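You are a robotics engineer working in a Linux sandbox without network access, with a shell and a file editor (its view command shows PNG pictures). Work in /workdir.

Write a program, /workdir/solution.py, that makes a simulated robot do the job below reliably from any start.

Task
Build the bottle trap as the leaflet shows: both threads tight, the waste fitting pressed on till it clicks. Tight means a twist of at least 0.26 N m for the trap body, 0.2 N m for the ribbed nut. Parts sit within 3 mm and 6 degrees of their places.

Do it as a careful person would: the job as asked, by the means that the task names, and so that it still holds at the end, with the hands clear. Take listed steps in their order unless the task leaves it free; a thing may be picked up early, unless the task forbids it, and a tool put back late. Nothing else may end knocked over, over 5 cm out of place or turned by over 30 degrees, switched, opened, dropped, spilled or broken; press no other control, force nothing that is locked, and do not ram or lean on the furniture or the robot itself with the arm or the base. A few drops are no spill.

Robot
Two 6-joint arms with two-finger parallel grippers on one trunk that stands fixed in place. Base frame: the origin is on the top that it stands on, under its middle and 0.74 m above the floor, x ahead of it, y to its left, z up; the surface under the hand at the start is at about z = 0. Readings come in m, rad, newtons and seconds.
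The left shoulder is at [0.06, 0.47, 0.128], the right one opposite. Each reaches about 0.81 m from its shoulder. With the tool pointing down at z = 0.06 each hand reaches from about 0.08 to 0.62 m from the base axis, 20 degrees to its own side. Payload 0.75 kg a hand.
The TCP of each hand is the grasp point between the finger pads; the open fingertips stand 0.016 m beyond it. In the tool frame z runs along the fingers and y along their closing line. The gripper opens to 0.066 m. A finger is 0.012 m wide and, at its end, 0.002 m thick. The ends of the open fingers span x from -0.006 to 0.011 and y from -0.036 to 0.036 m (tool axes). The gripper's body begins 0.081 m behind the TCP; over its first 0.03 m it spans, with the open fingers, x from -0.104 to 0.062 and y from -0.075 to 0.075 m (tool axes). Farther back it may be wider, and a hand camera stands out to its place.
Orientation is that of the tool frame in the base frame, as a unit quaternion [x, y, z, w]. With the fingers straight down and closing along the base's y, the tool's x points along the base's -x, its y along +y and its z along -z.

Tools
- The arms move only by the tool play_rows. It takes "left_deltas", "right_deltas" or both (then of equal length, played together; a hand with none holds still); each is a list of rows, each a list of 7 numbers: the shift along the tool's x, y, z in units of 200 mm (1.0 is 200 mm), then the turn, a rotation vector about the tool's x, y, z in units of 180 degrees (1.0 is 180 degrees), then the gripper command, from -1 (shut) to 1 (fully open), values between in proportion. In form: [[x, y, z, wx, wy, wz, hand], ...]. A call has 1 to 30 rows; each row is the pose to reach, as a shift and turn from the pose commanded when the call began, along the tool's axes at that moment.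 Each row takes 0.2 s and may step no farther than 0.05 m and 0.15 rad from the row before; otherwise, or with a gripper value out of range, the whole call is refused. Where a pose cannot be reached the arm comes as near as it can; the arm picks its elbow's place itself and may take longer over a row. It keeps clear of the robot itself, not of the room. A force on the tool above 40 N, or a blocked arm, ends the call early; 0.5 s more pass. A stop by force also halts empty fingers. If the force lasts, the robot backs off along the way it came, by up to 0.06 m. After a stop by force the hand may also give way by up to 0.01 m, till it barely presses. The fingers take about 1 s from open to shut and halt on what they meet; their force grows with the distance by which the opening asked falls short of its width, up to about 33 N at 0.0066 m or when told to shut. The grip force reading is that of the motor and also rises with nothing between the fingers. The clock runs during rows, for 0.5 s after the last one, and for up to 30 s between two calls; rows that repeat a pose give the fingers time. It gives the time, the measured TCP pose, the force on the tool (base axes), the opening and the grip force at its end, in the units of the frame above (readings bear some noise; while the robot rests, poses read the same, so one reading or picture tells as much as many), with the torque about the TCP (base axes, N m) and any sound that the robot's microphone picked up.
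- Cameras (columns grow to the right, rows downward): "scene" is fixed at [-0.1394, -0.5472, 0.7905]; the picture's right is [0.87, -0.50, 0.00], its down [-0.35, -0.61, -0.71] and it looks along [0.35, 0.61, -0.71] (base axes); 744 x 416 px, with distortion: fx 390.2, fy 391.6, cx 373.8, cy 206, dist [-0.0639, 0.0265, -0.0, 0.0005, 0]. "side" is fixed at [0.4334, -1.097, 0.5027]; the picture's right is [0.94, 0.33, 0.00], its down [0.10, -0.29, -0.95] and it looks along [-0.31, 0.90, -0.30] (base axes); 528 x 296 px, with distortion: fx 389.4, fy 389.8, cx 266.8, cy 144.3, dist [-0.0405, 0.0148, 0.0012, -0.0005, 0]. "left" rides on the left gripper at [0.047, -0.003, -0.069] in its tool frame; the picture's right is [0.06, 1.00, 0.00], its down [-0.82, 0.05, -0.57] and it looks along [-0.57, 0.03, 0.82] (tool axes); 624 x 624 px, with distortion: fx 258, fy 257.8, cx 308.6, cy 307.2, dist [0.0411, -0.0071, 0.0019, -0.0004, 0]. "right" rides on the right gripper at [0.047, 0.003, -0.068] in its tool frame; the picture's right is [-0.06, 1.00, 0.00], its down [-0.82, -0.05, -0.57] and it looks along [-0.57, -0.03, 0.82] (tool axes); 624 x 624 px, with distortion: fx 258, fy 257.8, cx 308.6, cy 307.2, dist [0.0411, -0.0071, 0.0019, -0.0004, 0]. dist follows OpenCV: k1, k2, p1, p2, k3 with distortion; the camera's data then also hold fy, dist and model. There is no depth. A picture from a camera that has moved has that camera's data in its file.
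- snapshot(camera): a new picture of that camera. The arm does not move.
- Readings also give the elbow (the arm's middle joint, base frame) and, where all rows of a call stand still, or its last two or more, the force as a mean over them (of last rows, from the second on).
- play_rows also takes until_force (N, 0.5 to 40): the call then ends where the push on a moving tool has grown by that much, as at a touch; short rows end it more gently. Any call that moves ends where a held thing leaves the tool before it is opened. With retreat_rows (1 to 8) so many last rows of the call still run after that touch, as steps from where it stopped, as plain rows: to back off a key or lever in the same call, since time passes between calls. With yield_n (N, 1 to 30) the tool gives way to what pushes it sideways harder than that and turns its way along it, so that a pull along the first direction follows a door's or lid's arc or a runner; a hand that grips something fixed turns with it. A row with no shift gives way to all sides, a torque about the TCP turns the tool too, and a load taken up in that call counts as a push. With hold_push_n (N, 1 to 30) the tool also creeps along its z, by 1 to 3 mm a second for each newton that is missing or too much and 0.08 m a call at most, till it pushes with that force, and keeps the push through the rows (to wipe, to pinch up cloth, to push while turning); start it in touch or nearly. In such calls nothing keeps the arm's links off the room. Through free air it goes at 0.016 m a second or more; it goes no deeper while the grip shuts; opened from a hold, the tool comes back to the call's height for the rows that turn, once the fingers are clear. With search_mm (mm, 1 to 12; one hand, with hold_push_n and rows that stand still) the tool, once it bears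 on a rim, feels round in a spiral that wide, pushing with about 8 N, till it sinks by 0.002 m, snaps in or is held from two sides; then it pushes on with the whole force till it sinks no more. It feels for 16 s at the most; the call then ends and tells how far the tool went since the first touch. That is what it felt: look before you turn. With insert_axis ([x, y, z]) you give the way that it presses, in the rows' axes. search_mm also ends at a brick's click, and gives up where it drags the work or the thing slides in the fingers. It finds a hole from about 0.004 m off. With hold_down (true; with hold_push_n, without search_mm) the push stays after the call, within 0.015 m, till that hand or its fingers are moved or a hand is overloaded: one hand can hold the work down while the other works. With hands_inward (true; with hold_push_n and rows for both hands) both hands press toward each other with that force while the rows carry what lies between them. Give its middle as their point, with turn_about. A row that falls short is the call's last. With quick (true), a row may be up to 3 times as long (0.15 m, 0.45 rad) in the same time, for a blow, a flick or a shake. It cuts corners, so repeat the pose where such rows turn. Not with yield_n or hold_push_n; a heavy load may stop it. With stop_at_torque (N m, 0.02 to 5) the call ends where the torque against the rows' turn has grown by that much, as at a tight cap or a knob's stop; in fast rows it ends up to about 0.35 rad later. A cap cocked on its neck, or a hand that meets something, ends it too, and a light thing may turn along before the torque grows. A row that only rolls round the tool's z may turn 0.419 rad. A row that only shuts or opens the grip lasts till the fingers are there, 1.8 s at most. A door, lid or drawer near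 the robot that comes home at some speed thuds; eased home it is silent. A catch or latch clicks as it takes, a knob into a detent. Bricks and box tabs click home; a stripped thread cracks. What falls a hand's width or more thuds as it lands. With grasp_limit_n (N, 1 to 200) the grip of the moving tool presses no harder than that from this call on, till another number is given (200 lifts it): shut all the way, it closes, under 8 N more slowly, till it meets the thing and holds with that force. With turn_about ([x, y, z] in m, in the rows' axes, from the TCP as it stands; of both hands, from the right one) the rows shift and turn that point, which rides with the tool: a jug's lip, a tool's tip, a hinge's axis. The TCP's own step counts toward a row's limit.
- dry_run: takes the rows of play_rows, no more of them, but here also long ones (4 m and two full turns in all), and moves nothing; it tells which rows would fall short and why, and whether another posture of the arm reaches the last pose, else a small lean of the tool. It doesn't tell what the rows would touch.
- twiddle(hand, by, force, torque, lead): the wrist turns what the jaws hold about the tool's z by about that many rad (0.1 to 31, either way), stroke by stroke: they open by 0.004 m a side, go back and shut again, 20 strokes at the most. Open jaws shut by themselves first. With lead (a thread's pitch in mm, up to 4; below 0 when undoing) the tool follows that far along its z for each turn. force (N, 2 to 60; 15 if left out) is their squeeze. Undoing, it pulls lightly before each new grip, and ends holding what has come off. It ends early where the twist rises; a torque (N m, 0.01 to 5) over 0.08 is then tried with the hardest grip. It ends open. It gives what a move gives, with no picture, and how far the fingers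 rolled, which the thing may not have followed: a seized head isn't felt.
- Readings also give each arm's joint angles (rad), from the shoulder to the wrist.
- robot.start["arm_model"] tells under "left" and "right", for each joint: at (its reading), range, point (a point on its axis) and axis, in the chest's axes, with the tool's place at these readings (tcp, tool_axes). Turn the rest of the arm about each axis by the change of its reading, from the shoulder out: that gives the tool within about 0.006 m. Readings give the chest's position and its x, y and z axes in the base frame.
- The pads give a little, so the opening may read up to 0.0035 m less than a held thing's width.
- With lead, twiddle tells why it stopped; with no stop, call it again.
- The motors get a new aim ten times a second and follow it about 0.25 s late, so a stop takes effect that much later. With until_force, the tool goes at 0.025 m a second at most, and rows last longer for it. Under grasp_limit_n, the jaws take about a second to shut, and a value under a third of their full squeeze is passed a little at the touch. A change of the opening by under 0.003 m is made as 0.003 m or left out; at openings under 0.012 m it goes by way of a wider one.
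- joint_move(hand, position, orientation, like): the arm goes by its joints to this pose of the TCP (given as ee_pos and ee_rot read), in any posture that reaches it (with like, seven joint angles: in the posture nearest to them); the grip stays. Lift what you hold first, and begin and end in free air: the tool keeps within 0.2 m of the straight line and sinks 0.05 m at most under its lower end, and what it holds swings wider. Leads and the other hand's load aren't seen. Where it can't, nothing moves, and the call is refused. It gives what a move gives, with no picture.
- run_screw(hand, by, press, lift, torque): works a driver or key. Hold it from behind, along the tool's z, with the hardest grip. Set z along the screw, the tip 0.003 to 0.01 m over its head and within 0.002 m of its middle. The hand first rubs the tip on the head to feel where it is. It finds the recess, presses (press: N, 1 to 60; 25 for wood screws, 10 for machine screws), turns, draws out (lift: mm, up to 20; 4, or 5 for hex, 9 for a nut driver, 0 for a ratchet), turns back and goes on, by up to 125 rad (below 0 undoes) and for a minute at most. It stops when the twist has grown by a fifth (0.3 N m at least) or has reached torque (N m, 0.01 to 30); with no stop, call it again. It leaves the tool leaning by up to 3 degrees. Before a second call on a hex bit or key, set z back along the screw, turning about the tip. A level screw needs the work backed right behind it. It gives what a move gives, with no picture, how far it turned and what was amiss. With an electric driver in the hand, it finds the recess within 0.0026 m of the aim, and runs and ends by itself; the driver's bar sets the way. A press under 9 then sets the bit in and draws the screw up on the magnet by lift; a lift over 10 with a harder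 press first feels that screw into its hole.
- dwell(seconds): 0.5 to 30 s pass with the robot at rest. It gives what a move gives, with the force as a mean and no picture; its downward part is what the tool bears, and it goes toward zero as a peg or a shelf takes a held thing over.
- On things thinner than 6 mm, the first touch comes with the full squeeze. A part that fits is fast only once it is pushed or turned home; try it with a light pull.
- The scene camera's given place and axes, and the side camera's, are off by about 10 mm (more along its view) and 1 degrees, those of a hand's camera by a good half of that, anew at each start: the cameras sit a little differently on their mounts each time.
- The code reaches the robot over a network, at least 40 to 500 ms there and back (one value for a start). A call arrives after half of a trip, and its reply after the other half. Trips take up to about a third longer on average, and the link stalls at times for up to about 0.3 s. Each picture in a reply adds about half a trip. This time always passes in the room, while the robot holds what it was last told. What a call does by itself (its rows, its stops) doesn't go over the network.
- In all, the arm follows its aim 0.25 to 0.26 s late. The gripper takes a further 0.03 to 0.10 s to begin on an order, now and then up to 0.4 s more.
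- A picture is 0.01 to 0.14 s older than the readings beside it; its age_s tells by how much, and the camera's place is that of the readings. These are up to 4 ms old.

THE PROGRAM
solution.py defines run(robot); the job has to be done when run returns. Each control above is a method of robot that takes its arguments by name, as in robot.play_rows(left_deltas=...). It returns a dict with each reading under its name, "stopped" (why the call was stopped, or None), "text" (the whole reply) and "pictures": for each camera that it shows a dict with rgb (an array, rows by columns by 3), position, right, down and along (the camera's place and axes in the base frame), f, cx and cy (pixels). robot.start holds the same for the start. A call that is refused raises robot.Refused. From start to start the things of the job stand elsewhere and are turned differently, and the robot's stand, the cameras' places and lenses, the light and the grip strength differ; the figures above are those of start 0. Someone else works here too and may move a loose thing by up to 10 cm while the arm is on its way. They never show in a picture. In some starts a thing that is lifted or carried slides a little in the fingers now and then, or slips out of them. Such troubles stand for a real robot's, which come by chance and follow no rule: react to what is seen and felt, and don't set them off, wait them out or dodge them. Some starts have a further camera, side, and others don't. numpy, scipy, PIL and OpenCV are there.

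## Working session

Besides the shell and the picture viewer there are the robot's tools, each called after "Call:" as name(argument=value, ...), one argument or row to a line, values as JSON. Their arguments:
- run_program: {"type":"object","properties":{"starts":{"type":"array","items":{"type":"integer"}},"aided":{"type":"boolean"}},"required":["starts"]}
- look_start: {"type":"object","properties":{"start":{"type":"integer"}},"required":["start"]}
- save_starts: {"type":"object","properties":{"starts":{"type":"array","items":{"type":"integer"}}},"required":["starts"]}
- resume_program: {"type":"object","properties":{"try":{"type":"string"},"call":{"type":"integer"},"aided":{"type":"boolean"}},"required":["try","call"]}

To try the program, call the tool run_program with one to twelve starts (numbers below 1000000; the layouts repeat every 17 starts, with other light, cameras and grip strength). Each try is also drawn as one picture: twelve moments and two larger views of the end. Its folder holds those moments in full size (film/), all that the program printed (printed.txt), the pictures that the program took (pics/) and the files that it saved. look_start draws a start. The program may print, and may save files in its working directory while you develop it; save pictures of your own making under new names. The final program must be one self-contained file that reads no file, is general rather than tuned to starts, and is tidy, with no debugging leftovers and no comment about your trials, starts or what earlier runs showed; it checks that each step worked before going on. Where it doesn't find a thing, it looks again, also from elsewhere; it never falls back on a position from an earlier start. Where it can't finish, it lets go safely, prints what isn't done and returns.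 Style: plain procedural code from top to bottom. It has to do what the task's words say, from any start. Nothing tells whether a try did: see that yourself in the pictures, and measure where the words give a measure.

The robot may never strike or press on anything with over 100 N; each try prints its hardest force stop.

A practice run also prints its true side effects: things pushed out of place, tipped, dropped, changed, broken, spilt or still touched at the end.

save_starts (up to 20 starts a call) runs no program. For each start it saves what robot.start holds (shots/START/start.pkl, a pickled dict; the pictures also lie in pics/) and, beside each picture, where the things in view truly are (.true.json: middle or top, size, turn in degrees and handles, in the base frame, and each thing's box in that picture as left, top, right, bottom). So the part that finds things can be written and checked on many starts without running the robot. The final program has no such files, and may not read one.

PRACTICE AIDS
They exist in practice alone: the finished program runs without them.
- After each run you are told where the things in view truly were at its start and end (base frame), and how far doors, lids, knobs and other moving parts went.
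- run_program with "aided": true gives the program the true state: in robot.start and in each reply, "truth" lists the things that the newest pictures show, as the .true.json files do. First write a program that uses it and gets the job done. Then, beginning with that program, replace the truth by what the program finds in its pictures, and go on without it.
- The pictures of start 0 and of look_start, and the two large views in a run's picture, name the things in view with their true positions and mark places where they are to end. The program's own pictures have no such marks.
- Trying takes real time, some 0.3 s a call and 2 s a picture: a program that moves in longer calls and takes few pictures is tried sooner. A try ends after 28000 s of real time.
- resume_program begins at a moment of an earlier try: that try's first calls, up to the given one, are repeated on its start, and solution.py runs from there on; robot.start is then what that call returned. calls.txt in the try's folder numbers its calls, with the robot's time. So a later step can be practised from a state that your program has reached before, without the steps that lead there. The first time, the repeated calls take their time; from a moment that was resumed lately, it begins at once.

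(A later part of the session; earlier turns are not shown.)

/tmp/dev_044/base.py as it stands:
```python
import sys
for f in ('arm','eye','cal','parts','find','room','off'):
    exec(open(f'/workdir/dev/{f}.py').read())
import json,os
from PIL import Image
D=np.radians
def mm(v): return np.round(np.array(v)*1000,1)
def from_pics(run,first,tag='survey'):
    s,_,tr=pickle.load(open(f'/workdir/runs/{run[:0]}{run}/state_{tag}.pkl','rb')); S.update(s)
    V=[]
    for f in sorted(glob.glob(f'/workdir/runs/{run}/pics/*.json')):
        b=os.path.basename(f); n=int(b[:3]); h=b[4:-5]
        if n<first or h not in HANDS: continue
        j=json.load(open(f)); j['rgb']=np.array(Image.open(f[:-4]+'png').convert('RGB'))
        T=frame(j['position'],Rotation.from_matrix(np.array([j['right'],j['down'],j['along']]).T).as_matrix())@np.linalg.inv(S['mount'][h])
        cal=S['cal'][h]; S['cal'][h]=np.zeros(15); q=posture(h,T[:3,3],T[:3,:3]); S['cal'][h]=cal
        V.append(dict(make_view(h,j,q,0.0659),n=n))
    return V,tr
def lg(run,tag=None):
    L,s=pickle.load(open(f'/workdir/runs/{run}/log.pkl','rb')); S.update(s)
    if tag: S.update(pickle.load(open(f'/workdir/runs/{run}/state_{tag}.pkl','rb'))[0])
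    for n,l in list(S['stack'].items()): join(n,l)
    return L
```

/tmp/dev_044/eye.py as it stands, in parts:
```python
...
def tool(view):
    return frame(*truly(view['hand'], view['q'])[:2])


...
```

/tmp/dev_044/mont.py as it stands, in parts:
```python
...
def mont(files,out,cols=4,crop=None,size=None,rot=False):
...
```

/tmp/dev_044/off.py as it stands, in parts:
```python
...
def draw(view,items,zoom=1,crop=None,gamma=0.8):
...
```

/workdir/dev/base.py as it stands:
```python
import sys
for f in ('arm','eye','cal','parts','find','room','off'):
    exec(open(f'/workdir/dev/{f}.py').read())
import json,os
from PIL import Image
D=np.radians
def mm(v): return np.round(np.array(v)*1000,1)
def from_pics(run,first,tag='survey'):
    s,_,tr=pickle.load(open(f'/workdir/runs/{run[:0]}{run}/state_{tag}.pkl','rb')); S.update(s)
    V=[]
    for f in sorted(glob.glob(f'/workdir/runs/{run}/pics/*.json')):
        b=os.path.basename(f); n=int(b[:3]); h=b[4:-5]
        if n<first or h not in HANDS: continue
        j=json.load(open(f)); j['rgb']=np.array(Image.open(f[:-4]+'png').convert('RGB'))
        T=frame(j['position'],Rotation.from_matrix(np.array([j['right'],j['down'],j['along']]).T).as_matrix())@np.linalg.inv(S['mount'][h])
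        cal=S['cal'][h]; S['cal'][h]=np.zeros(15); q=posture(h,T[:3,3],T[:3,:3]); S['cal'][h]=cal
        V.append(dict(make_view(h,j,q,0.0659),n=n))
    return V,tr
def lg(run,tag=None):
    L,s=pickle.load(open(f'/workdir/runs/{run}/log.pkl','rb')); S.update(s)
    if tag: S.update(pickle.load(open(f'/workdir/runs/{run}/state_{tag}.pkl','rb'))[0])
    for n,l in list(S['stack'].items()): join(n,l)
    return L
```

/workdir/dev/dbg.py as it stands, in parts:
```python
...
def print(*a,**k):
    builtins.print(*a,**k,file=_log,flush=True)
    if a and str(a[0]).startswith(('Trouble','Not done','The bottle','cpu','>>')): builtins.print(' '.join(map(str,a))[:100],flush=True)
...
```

Call:
run_program(
  starts=[34,36,37,41,42,43,45,46,47,27,21,22],
  aided=true,
)

```text
start 34: the program ran to its end; ended at 522 s after 325 calls; force stops 0; side effects: none; picture: runs/046_start34/film.png
truly, at the start (base frame, m): sediment cup middle [0.134, 0.017, 0.024], turned -98.0 degrees; sealing ring middle [0.096, 0.225, 0.014], turned -82.0 degrees; dip tube middle [0.245, 0.207, 0.067], turned -82.0 degrees; rubber washer middle [0.055, -0.188, 0.015], turned -82.0 degrees; waste strainer middle [0.192, -0.259, 0.021], turned -82.0 degrees; trap body middle [0.237, 0.322, 0.031], turned 144.0 degrees; ribbed nut middle [0.107, -0.266, 0.017], turned -85.0 degrees; waste fitting middle [0.221, -0.172, 0.027], turned 136.0 degrees; trap leaflet middle [0.467, 0.053, 0.133], turned -86.0 degrees; trap parts tray middle [0.165, 0.235, 0.009], turned -82.0 degrees; waste parts tray middle [0.131, -0.222, 0.007], turned -82.0 degrees
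truly, at the end (base frame, m): sediment cup middle [0.159, -0.001, 0.024], turned -134.0 degrees; sealing ring middle [0.16, -0.001, 0.038], turned -14.0 degrees; dip tube middle [0.245, 0.207, 0.067], turned -82.0 degrees; rubber washer middle [0.055, -0.188, 0.015], turned -82.0 degrees; waste strainer middle [0.192, -0.259, 0.021], turned -82.0 degrees; trap body middle [0.254, 0.383, 0.028], turned 170.0 degrees; ribbed nut middle [0.107, -0.266, 0.017], turned -85.0 degrees; waste fitting middle [0.221, -0.172, 0.027], turned 136.0 degrees; trap parts tray middle [0.165, 0.235, 0.009], turned -82.0 degrees; waste parts tray middle [0.131, -0.222, 0.007], turned -82.0 degrees
Trouble: the left arm was stopped: stopped in row 6 (left hand): the held thing left the tool; the c
Trouble: the body is not where it was
Trouble: the body is not where it was
Trouble: the body is not where it was
Not done: the trap body, the dip tube, the washer, the ribbed nut, the waste fitting, the strainer
cpu 65

start 36: the program ran to its end; ended at 898 s after 544 calls; force stops 0; side effects: none; picture: runs/046_start36/film.png
truly, at the start (base frame, m): sediment cup middle [0.132, 0.015, 0.024], turned -74.0 degrees; sealing ring middle [0.088, 0.186, 0.014], turned -62.0 degrees; dip tube middle [0.011, 0.236, 0.067], turned -120.0 degrees; rubber washer middle [0.054, -0.191, 0.015], turned -81.0 degrees; waste strainer middle [0.192, -0.26, 0.021], turned -81.0 degrees; trap body middle [0.16, 0.254, 0.043], turned -62.0 degrees; ribbed nut middle [0.044, -0.303, 0.017], turned 54.0 degrees; waste fitting middle [0.152, -0.178, 0.027], turned -46.0 degrees; waste parts tray middle [0.13, -0.224, 0.007], turned -81.0 degrees; trap parts tray middle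 [0.15, 0.219, 0.009], turned -62.0 degrees; trap leaflet middle [0.477, -0.008, 0.133], turned -97.0 degrees
truly, at the end (base frame, m): sediment cup middle [0.162, 0.001, 0.024], turned -67.0 degrees; sealing ring middle [0.162, 0.001, 0.038], turned 2.0 degrees; dip tube middle [0.162, 0.001, 0.111], turned -7.0 degrees; rubber washer middle [0.053, -0.184, 0.015], turned -75.0 degrees; waste strainer middle [0.192, -0.26, 0.021], turned -81.0 degrees; trap body middle [0.166, -0.011, 0.079], turned -73.0 degrees; ribbed nut middle [0.044, -0.303, 0.017], turned 54.0 degrees; waste fitting middle [0.152, -0.178, 0.027], turned -46.0 degrees; trap parts tray middle [0.15, 0.219, 0.009], turned -62.0 degrees; waste parts tray middle [0.13, -0.224, 0.007], turned -81.0 degrees
Trouble: the washer is not in the fingers
Trouble: the washer is not where it was
Trouble: the washer is not where it was
Trouble: the washer is not where it was
Not done: the washer, the ribbed nut, the waste fitting, the strainer
cpu 53

start 37: the program ran to its end; ended at 1001 s after 570 calls; force stops 0; side effects: none; picture: runs/046_start37/film.png
truly, at the start (base frame, m): sediment cup middle [0.106, -0.006, 0.024], turned -86.0 degrees; sealing ring middle [0.061, 0.189, 0.014], turned -81.0 degrees; dip tube middle [0.171, 0.171, 0.067], turned -161.0 degrees; rubber washer middle [0.066, -0.211, 0.015], turned -92.0 degrees; waste strainer middle [0.188, -0.305, 0.021], turned -92.0 degrees; trap body middle [0.223, 0.265, 0.029], turned 82.0 degrees; ribbed nut middle [0.153, -0.24, 0.017], turned 167.0 degrees; waste fitting middle [0.244, -0.23, 0.027], turned -68.0 degrees; trap leaflet middle [0.478, -0.049, 0.133], turned -77.0 degrees; waste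 parts tray middle [0.134, -0.258, 0.007], turned -92.0 degrees; trap parts tray middle [0.13, 0.201, 0.009], turned -81.0 degrees
truly, at the end (base frame, m): sediment cup middle [0.17, -0.005, 0.024], turned 14.0 degrees; sealing ring middle [0.17, -0.005, 0.038], turned 149.0 degrees; dip tube middle [0.171, -0.005, 0.111], turned -79.0 degrees; rubber washer middle [0.065, -0.204, 0.015], turned -89.0 degrees; waste strainer middle [0.188, -0.305, 0.021], turned -92.0 degrees; trap body middle [0.172, -0.018, 0.079], turned -84.0 degrees; ribbed nut middle [0.153, -0.24, 0.017], turned 167.0 degrees; waste fitting middle [0.244, -0.23, 0.027], turned -68.0 degrees; waste parts tray middle [0.134, -0.258, 0.007], turned -92.0 degrees; trap parts tray middle [0.13, 0.201, 0.009], turned -81.0 degrees
Trouble: the washer is not in the fingers
Trouble: the washer is not where it was
Trouble: the washer is not where it was
Trouble: the washer is not where it was
Not done: the washer, the ribbed nut, the waste fitting, the strainer
cpu 83

start 41: the program ran to its end; ended at 1103 s after 588 calls; force stops 0; side effects: none; picture: runs/046_start41/film.png
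truly, at the start (base frame, m): sediment cup middle [0.102, 0.025, 0.024], turned -92.0 degrees; sealing ring middle [0.053, 0.228, 0.014], turned -77.0 degrees; dip tube middle [0.138, 0.171, 0.067], turned 39.0 degrees; rubber washer middle [0.099, -0.167, 0.015], turned -102.0 degrees; waste strainer middle [0.227, -0.29, 0.021], turned 17.0 degrees; trap body middle [0.148, 0.317, 0.031], turned 66.0 degrees; ribbed nut middle [0.077, -0.276, 0.017], turned 3.0 degrees; waste fitting middle [0.195, -0.185, 0.027], turned -169.0 degrees; waste parts tray middle [0.158, -0.225, 0.007], turned -102.0 degrees; trap parts tray middle [0.121, 0.245, 0.009], turned -77.0 degrees
truly, at the end (base frame, m): sediment cup middle [0.164, 0.006, 0.024], turned -14.0 degrees; sealing ring middle [0.165, 0.005, 0.038], turned -56.0 degrees; dip tube middle [0.164, 0.006, 0.111], turned 126.0 degrees; rubber washer middle [0.101, -0.16, 0.015], turned -92.0 degrees; waste strainer middle [0.227, -0.29, 0.021], turned 17.0 degrees; trap body middle [0.167, -0.007, 0.079], turned -77.0 degrees; ribbed nut middle [0.077, -0.276, 0.017], turned 3.0 degrees; waste fitting middle [0.195, -0.185, 0.027], turned -169.0 degrees; trap parts tray middle [0.121, 0.245, 0.009], turned -77.0 degrees; waste parts tray middle [0.158, -0.225, 0.007], turned -102.0 degrees
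Trouble: the washer is not in the fingers
Trouble: the washer is not where it was
Trouble: the washer is not where it was
Trouble: the washer is not where it was
Not done: the washer, the ribbed nut, the waste fitting, the strainer
cpu 78

start 42: the program ran to its end; ended at 1145 s after 610 calls; force stops 1, the hardest at 40 N; side effects: none; picture: runs/046_start42/film.png
truly, at the start (base frame, m): sediment cup middle [0.183, -0.007, 0.024], turned 97.0 degrees; sealing ring middle [0.21, -0.285, 0.014], turned 64.0 degrees; dip tube middle [0.125, -0.174, 0.067], turned -27.0 degrees; rubber washer middle [0.251, 0.246, 0.015], turned 103.0 degrees; waste strainer middle [0.126, 0.32, 0.021], turned 168.0 degrees; trap body middle [0.054, -0.246, 0.029], turned 133.0 degrees; ribbed nut middle [0.222, 0.326, 0.017], turned 103.0 degrees; waste fitting middle [0.077, 0.202, 0.027], turned -129.0 degrees; waste parts tray middle [0.172, 0.274, 0.007], turned 103.0 degrees; trap parts tray middle [0.147, -0.254, 0.009], turned 64.0 degrees
truly, at the end (base frame, m): sediment cup middle [0.163, 0.006, 0.024], turned 106.0 degrees; sealing ring middle [0.162, 0.005, 0.038], turned 147.0 degrees; dip tube middle [0.163, 0.006, 0.111], turned -117.0 degrees; rubber washer middle [0.253, 0.24, 0.015], turned 108.0 degrees; waste strainer middle [0.126, 0.32, 0.021], turned 168.0 degrees; trap body middle [0.164, 0.019, 0.079], turned 84.0 degrees; ribbed nut middle [0.222, 0.326, 0.017], turned 103.0 degrees; waste fitting middle [0.077, 0.201, 0.027], turned -129.0 degrees; waste parts tray middle [0.172, 0.274, 0.007], turned 103.0 degrees; trap parts tray middle [0.148, -0.251, 0.009], turned 64.0 degrees
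Trouble: the right arm was stopped: stopped in row 14 (right hand): the force on the tool passed its
Trouble: the tube is not where it was
Trouble: the body is not where it was
Trouble: the washer is not in the fingers
Trouble: the washer is not where it was
Trouble: the washer is not where it was
Trouble: the washer is not where it was
Not done: the washer, the ribbed nut, the waste fitting, the strainer
cpu 82

start 43: the program ran to its end; ended at 1047 s after 557 calls; force stops 0; side effects: none; picture: runs/046_start43/film.png
truly, at the start (base frame, m): sediment cup middle [0.109, 0.034, 0.024], turned -104.0 degrees; sealing ring middle [0.083, 0.255, 0.014], turned -83.0 degrees; dip tube middle [0.194, 0.188, 0.067], turned 114.0 degrees; rubber washer middle [0.058, -0.183, 0.015], turned -84.0 degrees; waste strainer middle [0.218, -0.205, 0.021], turned 175.0 degrees; trap body middle [0.24, 0.295, 0.029], turned 66.0 degrees; ribbed nut middle [0.108, -0.291, 0.017], turned 112.0 degrees; waste fitting middle [0.13, -0.15, 0.027], turned 163.0 degrees; trap leaflet middle [0.452, 0.113, 0.133], turned -93.0 degrees; waste parts tray middle [0.132, -0.22, 0.007], turned -84.0 degrees; trap parts tray middle [0.152, 0.263, 0.009], turned -83.0 degrees
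truly, at the end (base frame, m): sediment cup middle [0.166, -0.003, 0.024], turned -22.0 degrees; sealing ring middle [0.166, -0.001, 0.038], turned 5.0 degrees; dip tube middle [0.166, -0.002, 0.111], turned -166.0 degrees; rubber washer middle [0.056, -0.176, 0.015], turned -76.0 degrees; waste strainer middle [0.218, -0.205, 0.021], turned 175.0 degrees; trap body middle [0.167, -0.016, 0.079], turned -86.0 degrees; ribbed nut middle [0.108, -0.291, 0.017], turned 112.0 degrees; waste fitting middle [0.13, -0.15, 0.027], turned 163.0 degrees; trap parts tray middle [0.152, 0.263, 0.009], turned -83.0 degrees; waste parts tray middle [0.132, -0.22, 0.007], turned -84.0 degrees
Trouble: the washer is not in the fingers
Trouble: the washer is not where it was
Trouble: the washer is not where it was
Trouble: the washer is not where it was
Not done: the washer, the ribbed nut, the waste fitting, the strainer
cpu 65

start 45: the program ran to its end; ended at 696 s after 443 calls; force stops 1, the hardest at 65 N; side effects: none; picture: runs/046_start45/film.png
truly, at the start (base frame, m): sediment cup middle [0.129, 0.036, 0.024], turned -97.0 degrees; sealing ring middle [0.057, 0.231, 0.014], turned -77.0 degrees; dip tube middle [0.169, 0.199, 0.067], turned -171.0 degrees; rubber washer middle [0.075, -0.192, 0.015], turned -95.0 degrees; waste strainer middle [0.19, -0.308, 0.021], turned -57.0 degrees; trap body middle [0.175, 0.311, 0.029], turned 40.0 degrees; ribbed nut middle [0.066, -0.299, 0.017], turned -62.0 degrees; waste fitting middle [0.217, -0.213, 0.027], turned -79.0 degrees; trap leaflet middle [0.411, -0.08, 0.133], turned -86.0 degrees; waste parts tray middle [0.141, -0.243, 0.007], turned -95.0 degrees; trap parts tray middle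 [0.126, 0.246, 0.009], turned -77.0 degrees
truly, at the end (base frame, m): sediment cup middle [0.166, 0.002, 0.024], turned 128.0 degrees; sealing ring middle [0.166, 0.002, 0.038], turned -103.0 degrees; dip tube middle [0.109, 0.238, 0.023], turned 19.0 degrees; rubber washer middle [0.075, -0.192, 0.015], turned -95.0 degrees; waste strainer middle [0.19, -0.308, 0.021], turned -57.0 degrees; trap body middle [0.166, -0.011, 0.079], turned -87.0 degrees; ribbed nut middle [0.066, -0.299, 0.017], turned -62.0 degrees; waste fitting middle [0.217, -0.213, 0.027], turned -79.0 degrees; trap parts tray middle [0.126, 0.246, 0.009], turned -78.0 degrees; waste parts tray middle [0.141, -0.243, 0.007], turned -95.0 degrees
Trouble: the cup is not where it was
Trouble: the left arm was stopped: stopped in row 3 (left hand): the force on the tool passed its li
Trouble: the tube is not where it was
Trouble: the left hand cannot get at the tube
Trouble: the left hand cannot get at the tube
Trouble: the left hand cannot get at the tube
Trouble: the left hand cannot get at the tube
Not done: the dip tube, the washer, the ribbed nut, the waste fitting, the strainer
cpu 77

start 46: the program ran to its end; ended at 1021 s after 591 calls; force stops 0; side effects: none; picture: runs/046_start46/film.png
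truly, at the start (base frame, m): sediment cup middle [0.13, 0.019, 0.024], turned -114.0 degrees; sealing ring middle [0.093, 0.255, 0.014], turned -84.0 degrees; dip tube middle [0.174, 0.189, 0.067], turned -5.0 degrees; rubber washer middle [0.035, -0.174, 0.015], turned -97.0 degrees; waste strainer middle [0.156, -0.266, 0.021], turned 39.0 degrees; trap body middle [0.175, 0.336, 0.031], turned 114.0 degrees; ribbed nut middle [0.035, -0.26, 0.017], turned -97.0 degrees; waste fitting middle [0.119, -0.158, 0.027], turned 124.0 degrees; waste parts tray middle [0.099, -0.227, 0.007], turned -97.0 degrees; trap parts tray middle [0.163, 0.262, 0.009], turned -84.0 degrees
truly, at the end (base frame, m): sediment cup middle [0.169, 0.001, 0.024], turned 169.0 degrees; sealing ring middle [0.169, 0.0, 0.038], turned -157.0 degrees; dip tube middle [0.169, 0.0, 0.111], turned 80.0 degrees; rubber washer middle [0.032, -0.167, 0.015], turned -112.0 degrees; waste strainer middle [0.156, -0.266, 0.021], turned 39.0 degrees; trap body middle [0.166, -0.012, 0.079], turned -102.0 degrees; ribbed nut middle [0.035, -0.26, 0.017], turned -97.0 degrees; waste fitting middle [0.119, -0.158, 0.027], turned 124.0 degrees; trap parts tray middle [0.163, 0.262, 0.009], turned -84.0 degrees; waste parts tray middle [0.099, -0.227, 0.007], turned -97.0 degrees
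Trouble: the washer is not in the fingers
Trouble: the washer is not in the fingers
Trouble: the washer is not where it was
Trouble: the washer is not where it was
Not done: the washer, the ribbed nut, the waste fitting, the strainer
cpu 79

start 47: the program ran to its end; ended at 1066 s after 624 calls; force stops 0; side effects: none; picture: runs/046_start47/film.png
truly, at the start (base frame, m): sediment cup middle [0.191, 0.017, 0.024], turned 108.0 degrees; sealing ring middle [0.28, -0.26, 0.014], turned 85.0 degrees; dip tube middle [0.258, -0.195, 0.067], turned 89.0 degrees; rubber washer middle [0.218, 0.205, 0.015], turned 87.0 degrees; waste strainer middle [0.106, 0.296, 0.021], turned 60.0 degrees; trap body middle [0.16, -0.277, 0.029], turned -43.0 degrees; ribbed nut middle [0.198, 0.308, 0.017], turned 90.0 degrees; waste fitting middle [0.136, 0.221, 0.027], turned 179.0 degrees; waste parts tray middle [0.15, 0.253, 0.007], turned 87.0 degrees; trap parts tray middle [0.21, -0.255, 0.009], turned 85.0 degrees
truly, at the end (base frame, m): sediment cup middle [0.156, 0.002, 0.024], turned 23.0 degrees; sealing ring middle [0.156, 0.001, 0.038], turned -61.0 degrees; dip tube middle [0.156, 0.002, 0.111], turned 30.0 degrees; rubber washer middle [0.075, 0.1, 0.003], turned 170.0 degrees; waste strainer middle [0.106, 0.296, 0.021], turned 60.0 degrees; trap body middle [0.161, 0.014, 0.079], turned 72.0 degrees; ribbed nut middle [0.198, 0.308, 0.017], turned 90.0 degrees; waste fitting middle [0.136, 0.221, 0.027], turned 179.0 degrees; trap parts tray middle [0.21, -0.255, 0.009], turned 85.0 degrees; waste parts tray middle [0.15, 0.253, 0.007], turned 87.0 degrees
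Trouble: the washer is not in the fingers
Trouble: the washer is not home
Trouble: the washer is not where it was
Trouble: the washer is not in the fingers
Not done: the washer, the ribbed nut, the waste fitting, the strainer
cpu 84

start 27: the program ran to its end; ended at 865 s after 488 calls; force stops 0; side effects: none; picture: runs/046_start27/film.png
truly, at the start (base frame, m): sediment cup middle [0.1, 0.007, 0.024], turned -85.0 degrees; sealing ring middle [0.036, 0.223, 0.014], turned -105.0 degrees; dip tube middle [0.046, 0.304, 0.067], turned -54.0 degrees; rubber washer middle [0.066, -0.201, 0.015], turned -91.0 degrees; waste strainer middle [0.153, -0.294, 0.021], turned 180.0 degrees; trap body middle [0.147, 0.274, 0.031], turned 91.0 degrees; ribbed nut middle [0.242, -0.311, 0.017], turned 23.0 degrees; waste fitting middle [0.239, -0.19, 0.027], turned -32.0 degrees; trap leaflet middle [0.425, 0.081, 0.133], turned -84.0 degrees; trap parts tray middle [0.103, 0.205, 0.009], turned -105.0 degrees; waste parts tray middle [0.135, -0.247, 0.007], turned -91.0 degrees
truly, at the end (base frame, m): sediment cup middle [0.162, 0.0, 0.024], turned -28.0 degrees; sealing ring middle [0.184, -0.013, 0.028], turned -135.0 degrees; dip tube middle [0.046, 0.304, 0.067], turned -54.0 degrees; rubber washer middle [0.066, -0.201, 0.015], turned -91.0 degrees; waste strainer middle [0.153, -0.294, 0.021], turned 180.0 degrees; trap body middle [0.147, 0.274, 0.031], turned 91.0 degrees; ribbed nut middle [0.242, -0.311, 0.017], turned 23.0 degrees; waste fitting middle [0.239, -0.19, 0.027], turned -32.0 degrees; waste parts tray middle [0.135, -0.247, 0.007], turned -91.0 degrees; trap parts tray middle [0.103, 0.205, 0.009], turned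 -105.0 degrees
Trouble: the left arm was stopped: stopped in row 7 (left hand): the held thing left the tool; the c
Trouble: the ring is nowhere to be seen
Trouble: the ring is nowhere to be seen
Trouble: the ring is nowhere to be seen
Not done: the sealing ring, the trap body, the dip tube, the washer, the ribbed nut, the waste fitti
cpu 65

start 21: the program ran to its end; ended at 1123 s after 554 calls; force stops 0; side effects: none; picture: runs/046_start21/film.png
truly, at the start (base frame, m): sediment cup middle [0.113, -0.007, 0.024], turned -108.0 degrees; sealing ring middle [0.082, 0.202, 0.014], turned -81.0 degrees; dip tube middle [0.249, 0.252, 0.067], turned 18.0 degrees; rubber washer middle [0.084, -0.189, 0.015], turned -98.0 degrees; waste strainer middle [0.235, -0.31, 0.021], turned -53.0 degrees; trap body middle [0.172, 0.243, 0.043], turned -81.0 degrees; ribbed nut middle [0.237, -0.196, 0.017], turned 81.0 degrees; waste fitting middle [0.159, -0.194, 0.027], turned -29.0 degrees; trap leaflet middle [0.462, 0.017, 0.133], turned -98.0 degrees; trap parts tray middle [0.152, 0.212, 0.009], turned -81.0 degrees; waste parts tray middle [0.147, -0.243, 0.007], turned -98.0 degrees
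truly, at the end (base frame, m): sediment cup middle [0.171, 0.0, 0.024], turned -120.0 degrees; sealing ring middle [0.171, -0.001, 0.038], turned -89.0 degrees; dip tube middle [0.172, 0.0, 0.111], turned 84.0 degrees; rubber washer middle [0.059, -0.168, 0.011], turned -114.0 degrees; waste strainer middle [0.235, -0.31, 0.021], turned -53.0 degrees; trap body middle [0.173, -0.014, 0.079], turned -83.0 degrees; ribbed nut middle [0.237, -0.196, 0.017], turned 81.0 degrees; waste fitting middle [0.159, -0.194, 0.027], turned -29.0 degrees; waste parts tray middle [0.147, -0.243, 0.007], turned -98.0 degrees; trap parts tray middle [0.152, 0.212, 0.009], turned -81.0 degrees
Trouble: the washer is not in the fingers
Trouble: the washer is not in the fingers
Trouble: the washer is not where it was
Trouble: the washer is not where it was
Not done: the washer, the ribbed nut, the waste fitting, the strainer
cpu 60

start 22: the program ran to its end; ended at 880 s after 528 calls; force stops 0; side effects: none; picture: runs/046_start22/film.png
truly, at the start (base frame, m): sediment cup middle [0.101, 0.011, 0.024], turned -77.0 degrees; sealing ring middle [0.04, 0.226, 0.014], turned -84.0 degrees; dip tube middle [0.213, 0.241, 0.067], turned -133.0 degrees; rubber washer middle [0.084, -0.204, 0.015], turned -75.0 degrees; waste strainer middle [0.248, -0.213, 0.021], turned -100.0 degrees; trap body middle [0.132, 0.262, 0.043], turned -84.0 degrees; ribbed nut middle [0.123, -0.297, 0.017], turned -86.0 degrees; waste fitting middle [0.158, -0.183, 0.027], turned 138.0 degrees; trap leaflet middle [0.482, 0.052, 0.133], turned -77.0 degrees; waste parts tray middle [0.163, -0.229, 0.007], turned -75.0 degrees; trap parts tray middle [0.11, 0.233, 0.009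], turned -84.0 degrees
truly, at the end (base frame, m): sediment cup middle [0.169, -0.001, 0.024], turned 8.0 degrees; sealing ring middle [0.169, -0.001, 0.038], turned 11.0 degrees; dip tube middle [0.17, -0.001, 0.111], turned -65.0 degrees; rubber washer middle [0.082, -0.197, 0.015], turned -71.0 degrees; waste strainer middle [0.248, -0.213, 0.021], turned -100.0 degrees; trap body middle [0.173, -0.014, 0.079], turned -76.0 degrees; ribbed nut middle [0.123, -0.297, 0.017], turned -86.0 degrees; waste fitting middle [0.158, -0.183, 0.027], turned 138.0 degrees; waste parts tray middle [0.163, -0.229, 0.007], turned -75.0 degrees; trap parts tray middle [0.11, 0.233, 0.009], turned -84.0 degrees
Trouble: the washer is not in the fingers
Trouble: the washer is not where it was
Trouble: the washer is not where it was
Trouble: the washer is not where it was
Not done: the washer, the ribbed nut, the waste fitting, the strainer
cpu 53
```

```bash
cd /workdir; for s in 36 37 47; do echo == $s; sed -n '/CHECKPOINT 4/,$p' runs/046_start$s/log.txt | cut -c1-220; done
```

```text
== 36
CHECKPOINT 4 call 367 sim 584 11:24:14
   side [165.8   2.4  -1.2] moved [ 0.3  0.3 -1. ] tilt [-0.1 -0.4] 0.83 room 15.0
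   side miss [-0.8 -0.  -1.5]
#376 604s steady left p [166.5   0.3  83.3] z [ 12.4 -55.9] q5 -0.02 F [-1.8, 1.1, -0.1] T [0.37, 0.11, 0.12] w 0.052 g 33.2
   axes washer yaw -50 z [ 0.  0. -1.] merit 18.3
   sight washer [  62.1 -193.3   11.8] moved [ 0.6  0.  -0.4] tilt [0. 0.] 0.82
   near [('nut', 47, 0.55), ('fitting', 117, 0.65), ('stack', 277, 0.3)]
   sight washer [  62.3 -193.2   11.7] moved [ 0.3  0.1 -0. ] tilt [0. 0.] 0.8
#387 620s shut right p [  54.1 -177.3   29. ] z [ 0.  -0.1] q5 0.88 F [0.8, 2.7, 9.3] T [-0.42, 0.19, 0.05] w 0.0015 g 33.2
   held washer [  0.5 -16.5  25.3] tilt [8.6 0.2] moved [-2.5  1.5  7.9] w 0.0015 0.27
Trouble: the washer is not in the fingers
      at <lambda> > drop_in > bring > take > grasp > need call 390
   held washer [  0.7 -17.4  25.2] tilt [ 8.1 -0.1] moved [-2.3  0.7  7.8] w 0.0015 0.32
  sought washer [  59.3 -186.6    1.7] 1.0 0.62
   side [167.8   0.5  -0.8] moved [ 2.2 -1.6 -0.6] tilt [0. 0.] 0.82 room 15.0
   side miss [-0.3  0.3 -0.5]
#432 701s steady left p [167.8  -0.1  84.2] z [ 12.4 -55.9] q5 -0.04 F [-0.9, 1.9, -0.9] T [-0.35, -0.08, 0.1] w 0.0521 g 33.3
   axes washer yaw 0 z [ 0.  0. -1.] merit 20.0
   sight washer [  61.5 -183.1    1.7] moved [2.2 3.5 0. ] tilt [0. 0.] 0.39
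Trouble: the washer is not where it was
      at <lambda> > drop_in > bring > take > grasp > sight > need call 438
  sought washer [  59.7 -186.5    1.6] 1.0 0.62
   side [167.8   0.7  -0.9] moved [ 2.2 -1.4 -0.6] tilt [ 0.1 -0.1] 0.83 room 15.0
   side miss [ 0.2 -0.1 -0.7]
#478 781s steady left p [168.3  -0.3  84.4] z [ 12.3 -56. ] q5 -0.04 F [-1.2, 1.7, 0.3] T [-0.39, -0.07, 0.04] w 0.0522 g 32.7
   axes washer yaw 0 z [ 0.  0. -1.] merit 20.0
   sight washer [  64.6 -182.     1.6] moved [ 4.9  4.5 -0. ] tilt [0. 0.] 0.41
Trouble: the washer is not where it was
      at <lambda> > drop_in > bring > take > grasp > sight > need call 484
  sought washer [  59.3 -186.4    2.3] 1.0 0.6
   side [168.3   0.3  -0.9] moved [ 2.7 -1.8 -0.7] tilt [ 0.1 -0.1] 0.86 room 15.0
   side miss [ 0.6 -0.4 -1.2]
#529 870s steady left p [169.1  -1.1  84.5] z [ 13.3 -55.7] q5 -0.03 F [-0.8, 0.5, 0.8] T [0.34, 0.11, 0.07] w 0.052 g 32.9
   axes washer yaw 0 z [ 0.  0. -1.] merit 20.0
   sight washer [  61.2 -182.7    2.3] moved [2.  3.7 0. ] tilt [0. 0.] 0.41
Trouble: the washer is not where it was
      at <lambda> > drop_in > bring > take > grasp > sight > need call 535
Not done: the washer, the ribbed nut, the waste fitting, the strainer
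cpu 53
== 37
CHECKPOINT 4 call 399 sim 690 11:26:47
   side [166.5  -1.9   0.4] moved [ 1.  -0.4  0.5] tilt [-0.1  0.1] 0.71 room 15.0
   side miss [-2.5 -0.  -1.2]
#408 710s steady left p [167.1  -2.8  84.1] z [ 12.7 -55.9] q5 0.1 F [1.1, 1.9, 1.5] T [0.4, 0.04, -0.08] w 0.0519 g 31.6
   axes washer yaw -60 z [ 0.  0. -1.] merit 17.9
   sight washer [  60.7 -209.6   11.9] moved [ 0.7  0.9 -0.1] tilt [0. 0.] 0.81
   near [('nut', 38, 0.55), ('fitting', 72, 0.54), ('stack', 165, 0.33)]
   sight washer [  60.5 -209.9   11.9] moved [-0.3 -0.3 -0. ] tilt [0. 0.] 0.75
#420 727s shut right p [  54.5 -192.7   28.9] z [-0.1  0.3] q5 1.02 F [0.7, -0.5, -0.4] T [0.01, 0.05, -0.04] w 0.0015 g 31.0
   held washer [ -3.6 -16.4  24.5] tilt [20.3 -0. ] moved [-6.8  1.8  7.8] w 0.0015 0.31
Trouble: the washer is not in the fingers
      at <lambda> > drop_in > bring > take > grasp > need call 423
   held washer [ -4.2 -16.4  24.6] tilt [25.  -0.3] moved [-7.3  1.8  7.8] w 0.0015 0.33
  sought washer [  57.8 -204.1    2.3] 1.0 0.57
   side [166.3  -3.3  -0. ] moved [ 0.8 -1.7  0.1] tilt [ 0.1 -0.1] 0.69 room 15.0
   side miss [-0.4  0.5 -0.8]
#465 809s steady left p [166.3  -4.7  84.6] z [ 12.8 -55.9] q5 0.1 F [-0.3, 4.5, -0.2] T [-0.3, -0.1, -0.04] w 0.0519 g 31.3
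   axes washer yaw 0 z [ 0.  0. -1.] merit 20.0
   sight washer [  64.3 -198.     2.3] moved [6.6 6.2 0. ] tilt [0. 0.] 0.35
Trouble: the washer is not where it was
      at <lambda> > drop_in > bring > take > grasp > sight > need call 470
  sought washer [  57.5 -204.1    2.2] 1.0 0.56
   side [165.2  -3.1  -0.3] moved [-0.3 -1.6 -0.1] tilt [ 0.3 -0.2] 0.74 room 15.0
   side miss [ 0.  -0.4 -1. ]
#511 892s steady left p [166.3  -4.3  84.8] z [ 12.6 -55.9] q5 0.1 F [0.1, -1.5, 0.1] T [-0.38, -0.07, -0.06] w 0.0521 g 30.8
   axes washer yaw 0 z [ 0.  0. -1.] merit 20.0
   sight washer [  64.8 -198.1    2.2] moved [ 7.4  5.9 -0. ] tilt [0. 0.] 0.37
Trouble: the washer is not where it was
      at <lambda> > drop_in > bring > take > grasp > sight > need call 516
  sought washer [  57.8 -202.9    2. ] 1.0 0.55
   side [165.4  -3.4   0.2] moved [-0.2 -1.9  0.4] tilt [ 0.2 -0.2] 0.71 room 15.0
   side miss [-1.8  0.2 -1.3]
#556 973s steady left p [165.7  -5.1  83.9] z [ 12.8 -55.9] q5 0.1 F [-0.3, 1.5, 0.1] T [0.31, 0.12, 0.12] w 0.0519 g 30.8
   axes washer yaw 0 z [ 0.  0. -1.] merit 20.0
   sight washer [  65.  -197.6    2. ] moved [7.2 5.3 0. ] tilt [0. 0.] 0.35
Trouble: the washer is not where it was
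      at <lambda> > drop_in > bring > take > grasp > sight > need call 561
Not done: the washer, the ribbed nut, the waste fitting, the strainer
cpu 83
== 47
CHECKPOINT 4 call 390 sim 652 11:25:13
   side [162.3  -3.1   0.5] moved [-0.9 -0.8  0.6] tilt [0.4 0.1] 0.72 room 15.0
   side miss [-1.1  0.6 -1.4]
#399 672s steady right p [163.8  -1.3  84.7] z [12.4 55.9] q5 0.01 F [-1.9, -1.8, 0.9] T [0.27, -0.13, -0.09] w 0.052 g 32.4
   axes washer yaw 30 z [ 0.  0. -1.] merit 19.0
   sight washer [224.5 205.1  12. ] moved [-0.5  0.  -0.1] tilt [0. 0.] 0.77
   near [('nut', 143, 0.69), ('fitting', 81, 0.23)]
   sight washer [224.6 205.2  11.8] moved [ 0.1  0.1 -0.2] tilt [0. 0.] 0.78
#410 687s shut left p [236.6 220.1  28.7] z [ 0.1 -0.2] q5 -0.44 F [-1.5, 1.0, 6.4] T [0.06, 0.02, -0.02] w 0.0014 g 33.3
   held washer [  8.6 -19.2  12.4] tilt [-3.5 -0.6] moved [ 5.1 -1.2 -5.3] w 0.0014 0.28
Trouble: the washer is not in the fingers
      at <lambda> > drop_in > bring > take > grasp > need call 413
   held washer [  8.5 -19.1  12.2] tilt [-3.9 -0.7] moved [ 5.  -1.1 -5.6] w 0.0014 0.31
  sought washer [227.3 206.2  11. ] 1.0 0.87
   side [163.1  -1.6   0.4] moved [-0.1  0.7  0.5] tilt [0.4 0.2] 0.72 room 15.0
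   side miss [-0.2  0.4 -2.3]
#455 765s steady right p [164.8   1.1  85.2] z [12.7 55.9] q5 0.01 F [-2.1, -2.4, 0.3] T [0.3, -0.11, -0.07] w 0.0517 g 33.5
   axes washer yaw 30 z [ 0.  0. -1.] merit 19.0
   sight washer [227.3 206.6  11.4] moved [0.1 0.4 0.4] tilt [0. 0.] 0.74
   near [('nut', 143, 0.71), ('fitting', 56, 0.24)]
   sight washer [227.3 206.8  11.7] moved [-0.   0.2  0.3] tilt [0. 0.] 0.77
#467 781s shut left p [238.8 221.3  28.4] z [-0.3 -0.2] q5 -0.43 F [-2.0, 0.0, 0.1] T [-0.14, -0.24, -0.02] w 0.0014 g 32.9
   held washer [ -3.3 -15.6  25. ] tilt [19.7 -1.9] moved [-6.6  2.4  8.5] w 0.0014 0.54
   held washer [ -4.3 -14.6  29.9] tilt [19.7 -1.9] moved [-1.   1.   4.9] w 0.0014 0.52
   sight stack [164.6  -0.4   0.2] moved [1.5 1.9 0.3] tilt [ 0.2 -0.1] 0.63
   TRUTH washer [0.155, -0.002, 0.195] yaw 119.0 tilt 21 [0.184, 0.206] 
   TRUTH cup [0.156, 0.001, 0.026] yaw 23.0 tilt 0 [0.002, 0.05] 
   TRUTH tube [0.156, 0.001, 0.112] yaw 25.0 tilt 0 [0.05, 0.175] 
   entered -1.2 -1.5
   rests -1.5
#481 800s  left p [168.6  15.8 200.1] z [-19.5  -4.9] q5 -1.39 F [-3.6, 9.9, -7.5] T [-0.31, -0.18, 0.14] w 0.0014 g 33.4
   sight stack [164.8   0.1   0.3] moved [0.2 0.5 0.2] tilt [ 0.4 -0.3] 0.54
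   gauge washer [165.6  -0.8 118.3] moved [-0.1 -0.1 -2.8] 0.52 False
   TRUTH washer [0.148, 0.001, 0.169] yaw 105.0 tilt 57 [0.145, 0.194] 
   TRUTH cup [0.156, 0.001, 0.026] yaw 23.0 tilt 0 [0.002, 0.05] 
   caught washer [164.2  -0.8 163.8] tilt [12.8  8.6] 0.47
   sight stack [164.6  -0.2   0.5] moved [-0.2 -0.3  0.2] tilt [ 0.7 -0.1] 0.55
   gauge washer [166.3  -0.4 119.2] moved [ 0.2  0.1 -2. ] 0.62 False
   TRUTH washer [0.084, 0.034, 0.003] yaw 168.0 tilt 0 [0.0, 0.006] 
   TRUTH cup [0.156, 0.001, 0.026] yaw 22.0 tilt 0 [0.002, 0.05] 
   caught washer [166.   -0.6 124.5] tilt [-2.5  2.3] 0.55
   sight stack [164.5   0.4   0.8] moved [-0.1  0.6  0.3] tilt [ 0.3 -0.4] 0.56
   gauge washer [165.   -0.6 116.8] moved [-0.2 -0.1 -4.7] 0.54 False
   TRUTH washer [0.084, 0.034, 0.003] yaw 168.0 tilt 0 [0.0, 0.006] 
   TRUTH cup [0.156, 0.001, 0.026] yaw 22.0 tilt 0 [0.002, 0.05] 
   caught washer [165.6   0.7 125. ] tilt [ 4. -3.] 0.53
Trouble: the washer is not home
      at <lambda> > drop_in > confirm call 516
  sought washer [91.5 32.3 -0.5] 1.0 0.82
   side [164.5  -0.2   1.2] moved [-0.  -0.6  0.4] tilt [0.4 0.2] 0.68 room 15.0
   side miss [-0.7 -0.1 -1. ]
#553 930s steady right p [165.2   1.1  85.7] z [12.1 56. ] q5 0.01 F [0.8, 2.1, 0.7] T [0.13, -0.07, -0.03] w 0.052 g 33.3
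   axes washer yaw -100 z [ 0.  0. -1.] merit -5.0
   sight washer [92.4 39.5 -0.5] moved [ 0.9  7.3 -0. ] tilt [0. 0.] 0.13
Trouble: the washer is not where it was
      at <lambda> > drop_in > bring > take > grasp > sight > need call 559
  sought washer [ 81.9 103.6  -0.1] 1.0 0.84
   side [164.7   0.3   0.6] moved [ 0.3 -0.  -0.2] tilt [0.2 0. ] 0.72 room 15.0
   side miss [-0.9 -0.2 -0.5]
#598 1020s steady right p [164.9   1.   84.8] z [12.6 55.9] q5 0.01 F [1.4, 0.7, 0.3] T [-0.1, 0.07, 0.01] w 0.052 g 33.1
   axes washer yaw -70 z [ 0.  0. -1.] merit 17.6
   sight washer [ 82.2 103.7   0.4] moved [0.2 0.1 0.5] tilt [0. 0.] 0.81
   near []
   sight washer [ 82.3 103.9   0.7] moved [0.1 0.2 0.3] tilt [0. 0.] 0.79
#609 1036s shut left p [ 71.  118.8  17.8] z [-0.1  0.2] q5 1.22 F [0.2, -4.3, 7.6] T [0.39, -0.12, -0.08] w 0.0014 g 33.1
   held washer [-0.3 17.4 25.6] tilt [14.6  0.1] moved [-4.3 -0.7  8.2] w 0.0014 0.31
Trouble: the washer is not in the fingers
      at <lambda> > drop_in > bring > take > grasp > need call 612
   held washer [-1.4 17.2 25.2] tilt [24.4  0.6] moved [-5.4 -0.9  7.8] w 0.0014 0.3
Not done: the washer, the ribbed nut, the waste fitting, the strainer
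cpu 84
```

```bash
cd /workdir; cat dev/off.py dev/mont.py; cat > /tmp/v1.py <<'E'
exec(open('/workdir/dev/base.py').read())
L=lg('046_start36','4')
for v in L: 
    if v['n']>370 and v['n']<400: print(v['n'],v['hand'],v['width'], [ (t['centre'],t['tilt']) for k,t in v['truth'].items() if 'washer' in k])
E
python3 /tmp/v1.py
```

```text
import pickle,sys,time,glob
sys.path.insert(0,'/workdir/dev')
from mont import mont
np.set_printoptions(precision=2,suppress=True,linewidth=200)
def load(run):
    L=pickle.load(open(glob.glob(f'/workdir/runs/{run}/log.pkl')[0],'rb'))
    S['mount']={'left':frame([0.047,-0.003,-0.0686],turn(np.radians([-28.11,-26.46,83.56]))),'right':frame([0.047,0.003,-0.0686],turn(np.radians([-26.87,-28.56,90.23])))}
    S['cal']={h:np.zeros(15) for h in HANDS}
    TR={}
    for e in L:
        for t in e['truth'] or []: TR[t['name']]=t
    return [dict(make_view(e['h'],e['pic'],e['q'],e['r'][e['h']+'_grip_width']),tag=e['tag'],truth=e['truth']) for e in L if e['h'] in HANDS],TR
def draw(view,items,zoom=1,crop=None,gamma=0.8):
    im=(255*(view['rgb']/255.)**gamma).astype(np.uint8)
    x0,y0=0,0
    if crop is not None:
        x0,y0,w=crop; im=cv2.copyMakeBorder(im,400,400,400,400,0)[y0+400:y0+w+400,x0+400:x0+w+400]
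    im=cv2.resize(im,None,fx=zoom,fy=zoom,interpolation=cv2.INTER_CUBIC)
    for k,(T,P) in enumerate(items):
        if len(P)==0: continue
        for u in (project(view,carry(T,P))-[x0,y0]+0.5)*zoom-0.5:
            if 0<=u[0]<im.shape[1]-1 and 0<=u[1]<im.shape[0]-1: cv2.circle(im,(int(u[0]*8),int(u[1]*8)),8,[(0,255,0),(255,0,255),(0,255,255),(255,255,0)][k%4],-1,cv2.LINE_AA,3)
    return im
def showcal(c): return f"{np.degrees(c[:6])} {c[6:9]*1000} {np.degrees(c[9:12])} {c[12:]*1000}"
import sys
from PIL import Image, ImageDraw
def mont(files,out,cols=4,crop=None,size=None,rot=False):
    ims=[]
    for f in files:
        i=Image.open(f).convert('RGB') if isinstance(f,str) else Image.fromarray(f)
        if crop: i=i.crop(crop)
        if rot: i=i.rotate(180)
        if size: i=i.resize((size,int(size*i.size[1]/i.size[0])),Image.LANCZOS)
        if isinstance(f,str): ImageDraw.Draw(i).text((3,3),f.split('/')[-1],fill=(255,0,255))
        ims.append(i)
    w=max(i.size[0] for i in ims); h=max(i.size[1] for i in ims)
    rows=(len(ims)+cols-1)//cols
    W=Image.new('RGB',(w*cols,h*rows))
    for j,i in enumerate(ims): W.paste(i,((j%cols)*w,(j//cols)*h))
    W.save(out)
if __name__=='__main__':
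    mont(sys.argv[4:],sys.argv[1],int(sys.argv[2]),size=int(sys.argv[3]))
373 left 0.066 [([0.054, -0.191, 0.015], 0)]
381 right 0.0657 [([0.054, -0.191, 0.015], 0)]
384 right 0.0657 [([0.054, -0.191, 0.015], 0)]
390 right 0.0015 [([0.054, -0.189, 0.045], 1)]
392 right 0.0015 [([0.054, -0.189, 0.046], 0)]
```

```bash
cd /workdir; cat > /tmp/v1.py <<'E'
exec(open('/workdir/dev/base.py').read())
ims=[]
for run,ns in (('046_start36',(384,390)),('046_start37',(423,)),('046_start47',(413,470,612))):
    L=lg(run,'4')
    for v in L:
        if v['n'] in ns:
            print(run,v['n'],v['hand'],v['width'], [ (t['centre'],t['tilt']) for k,t in v['truth'].items() if 'washer' in k], mm(tool(v)[:3,3]))
            ims.append(draw(v,[],2,(190,170,240)))
mont(ims,'/workdir/pics/a.png',3)
E
python3 /tmp/v1.py
```

```text
046_start36 384 right 0.0657 [([0.054, -0.191, 0.015], 0)] [  52.9 -176.4   43. ]
046_start36 390 right 0.0015 [([0.054, -0.189, 0.045], 1)] [  53.7 -175.8   59.5]
046_start37 423 right 0.0015 [([0.064, -0.209, 0.046], 1)] [  53.2 -191.9   59.6]
046_start47 413 left 0.0014 [([0.222, 0.205, 0.046], 0)] [239.1 219.4  59.8]
046_start47 470 left 0.0014 [([0.221, 0.208, 0.046], 0)] [238.5 221.8  58.7]
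046_start47 612 left 0.0014 [([0.073, 0.103, 0.035], 0)] [ 71.1 117.4  49.8]
```

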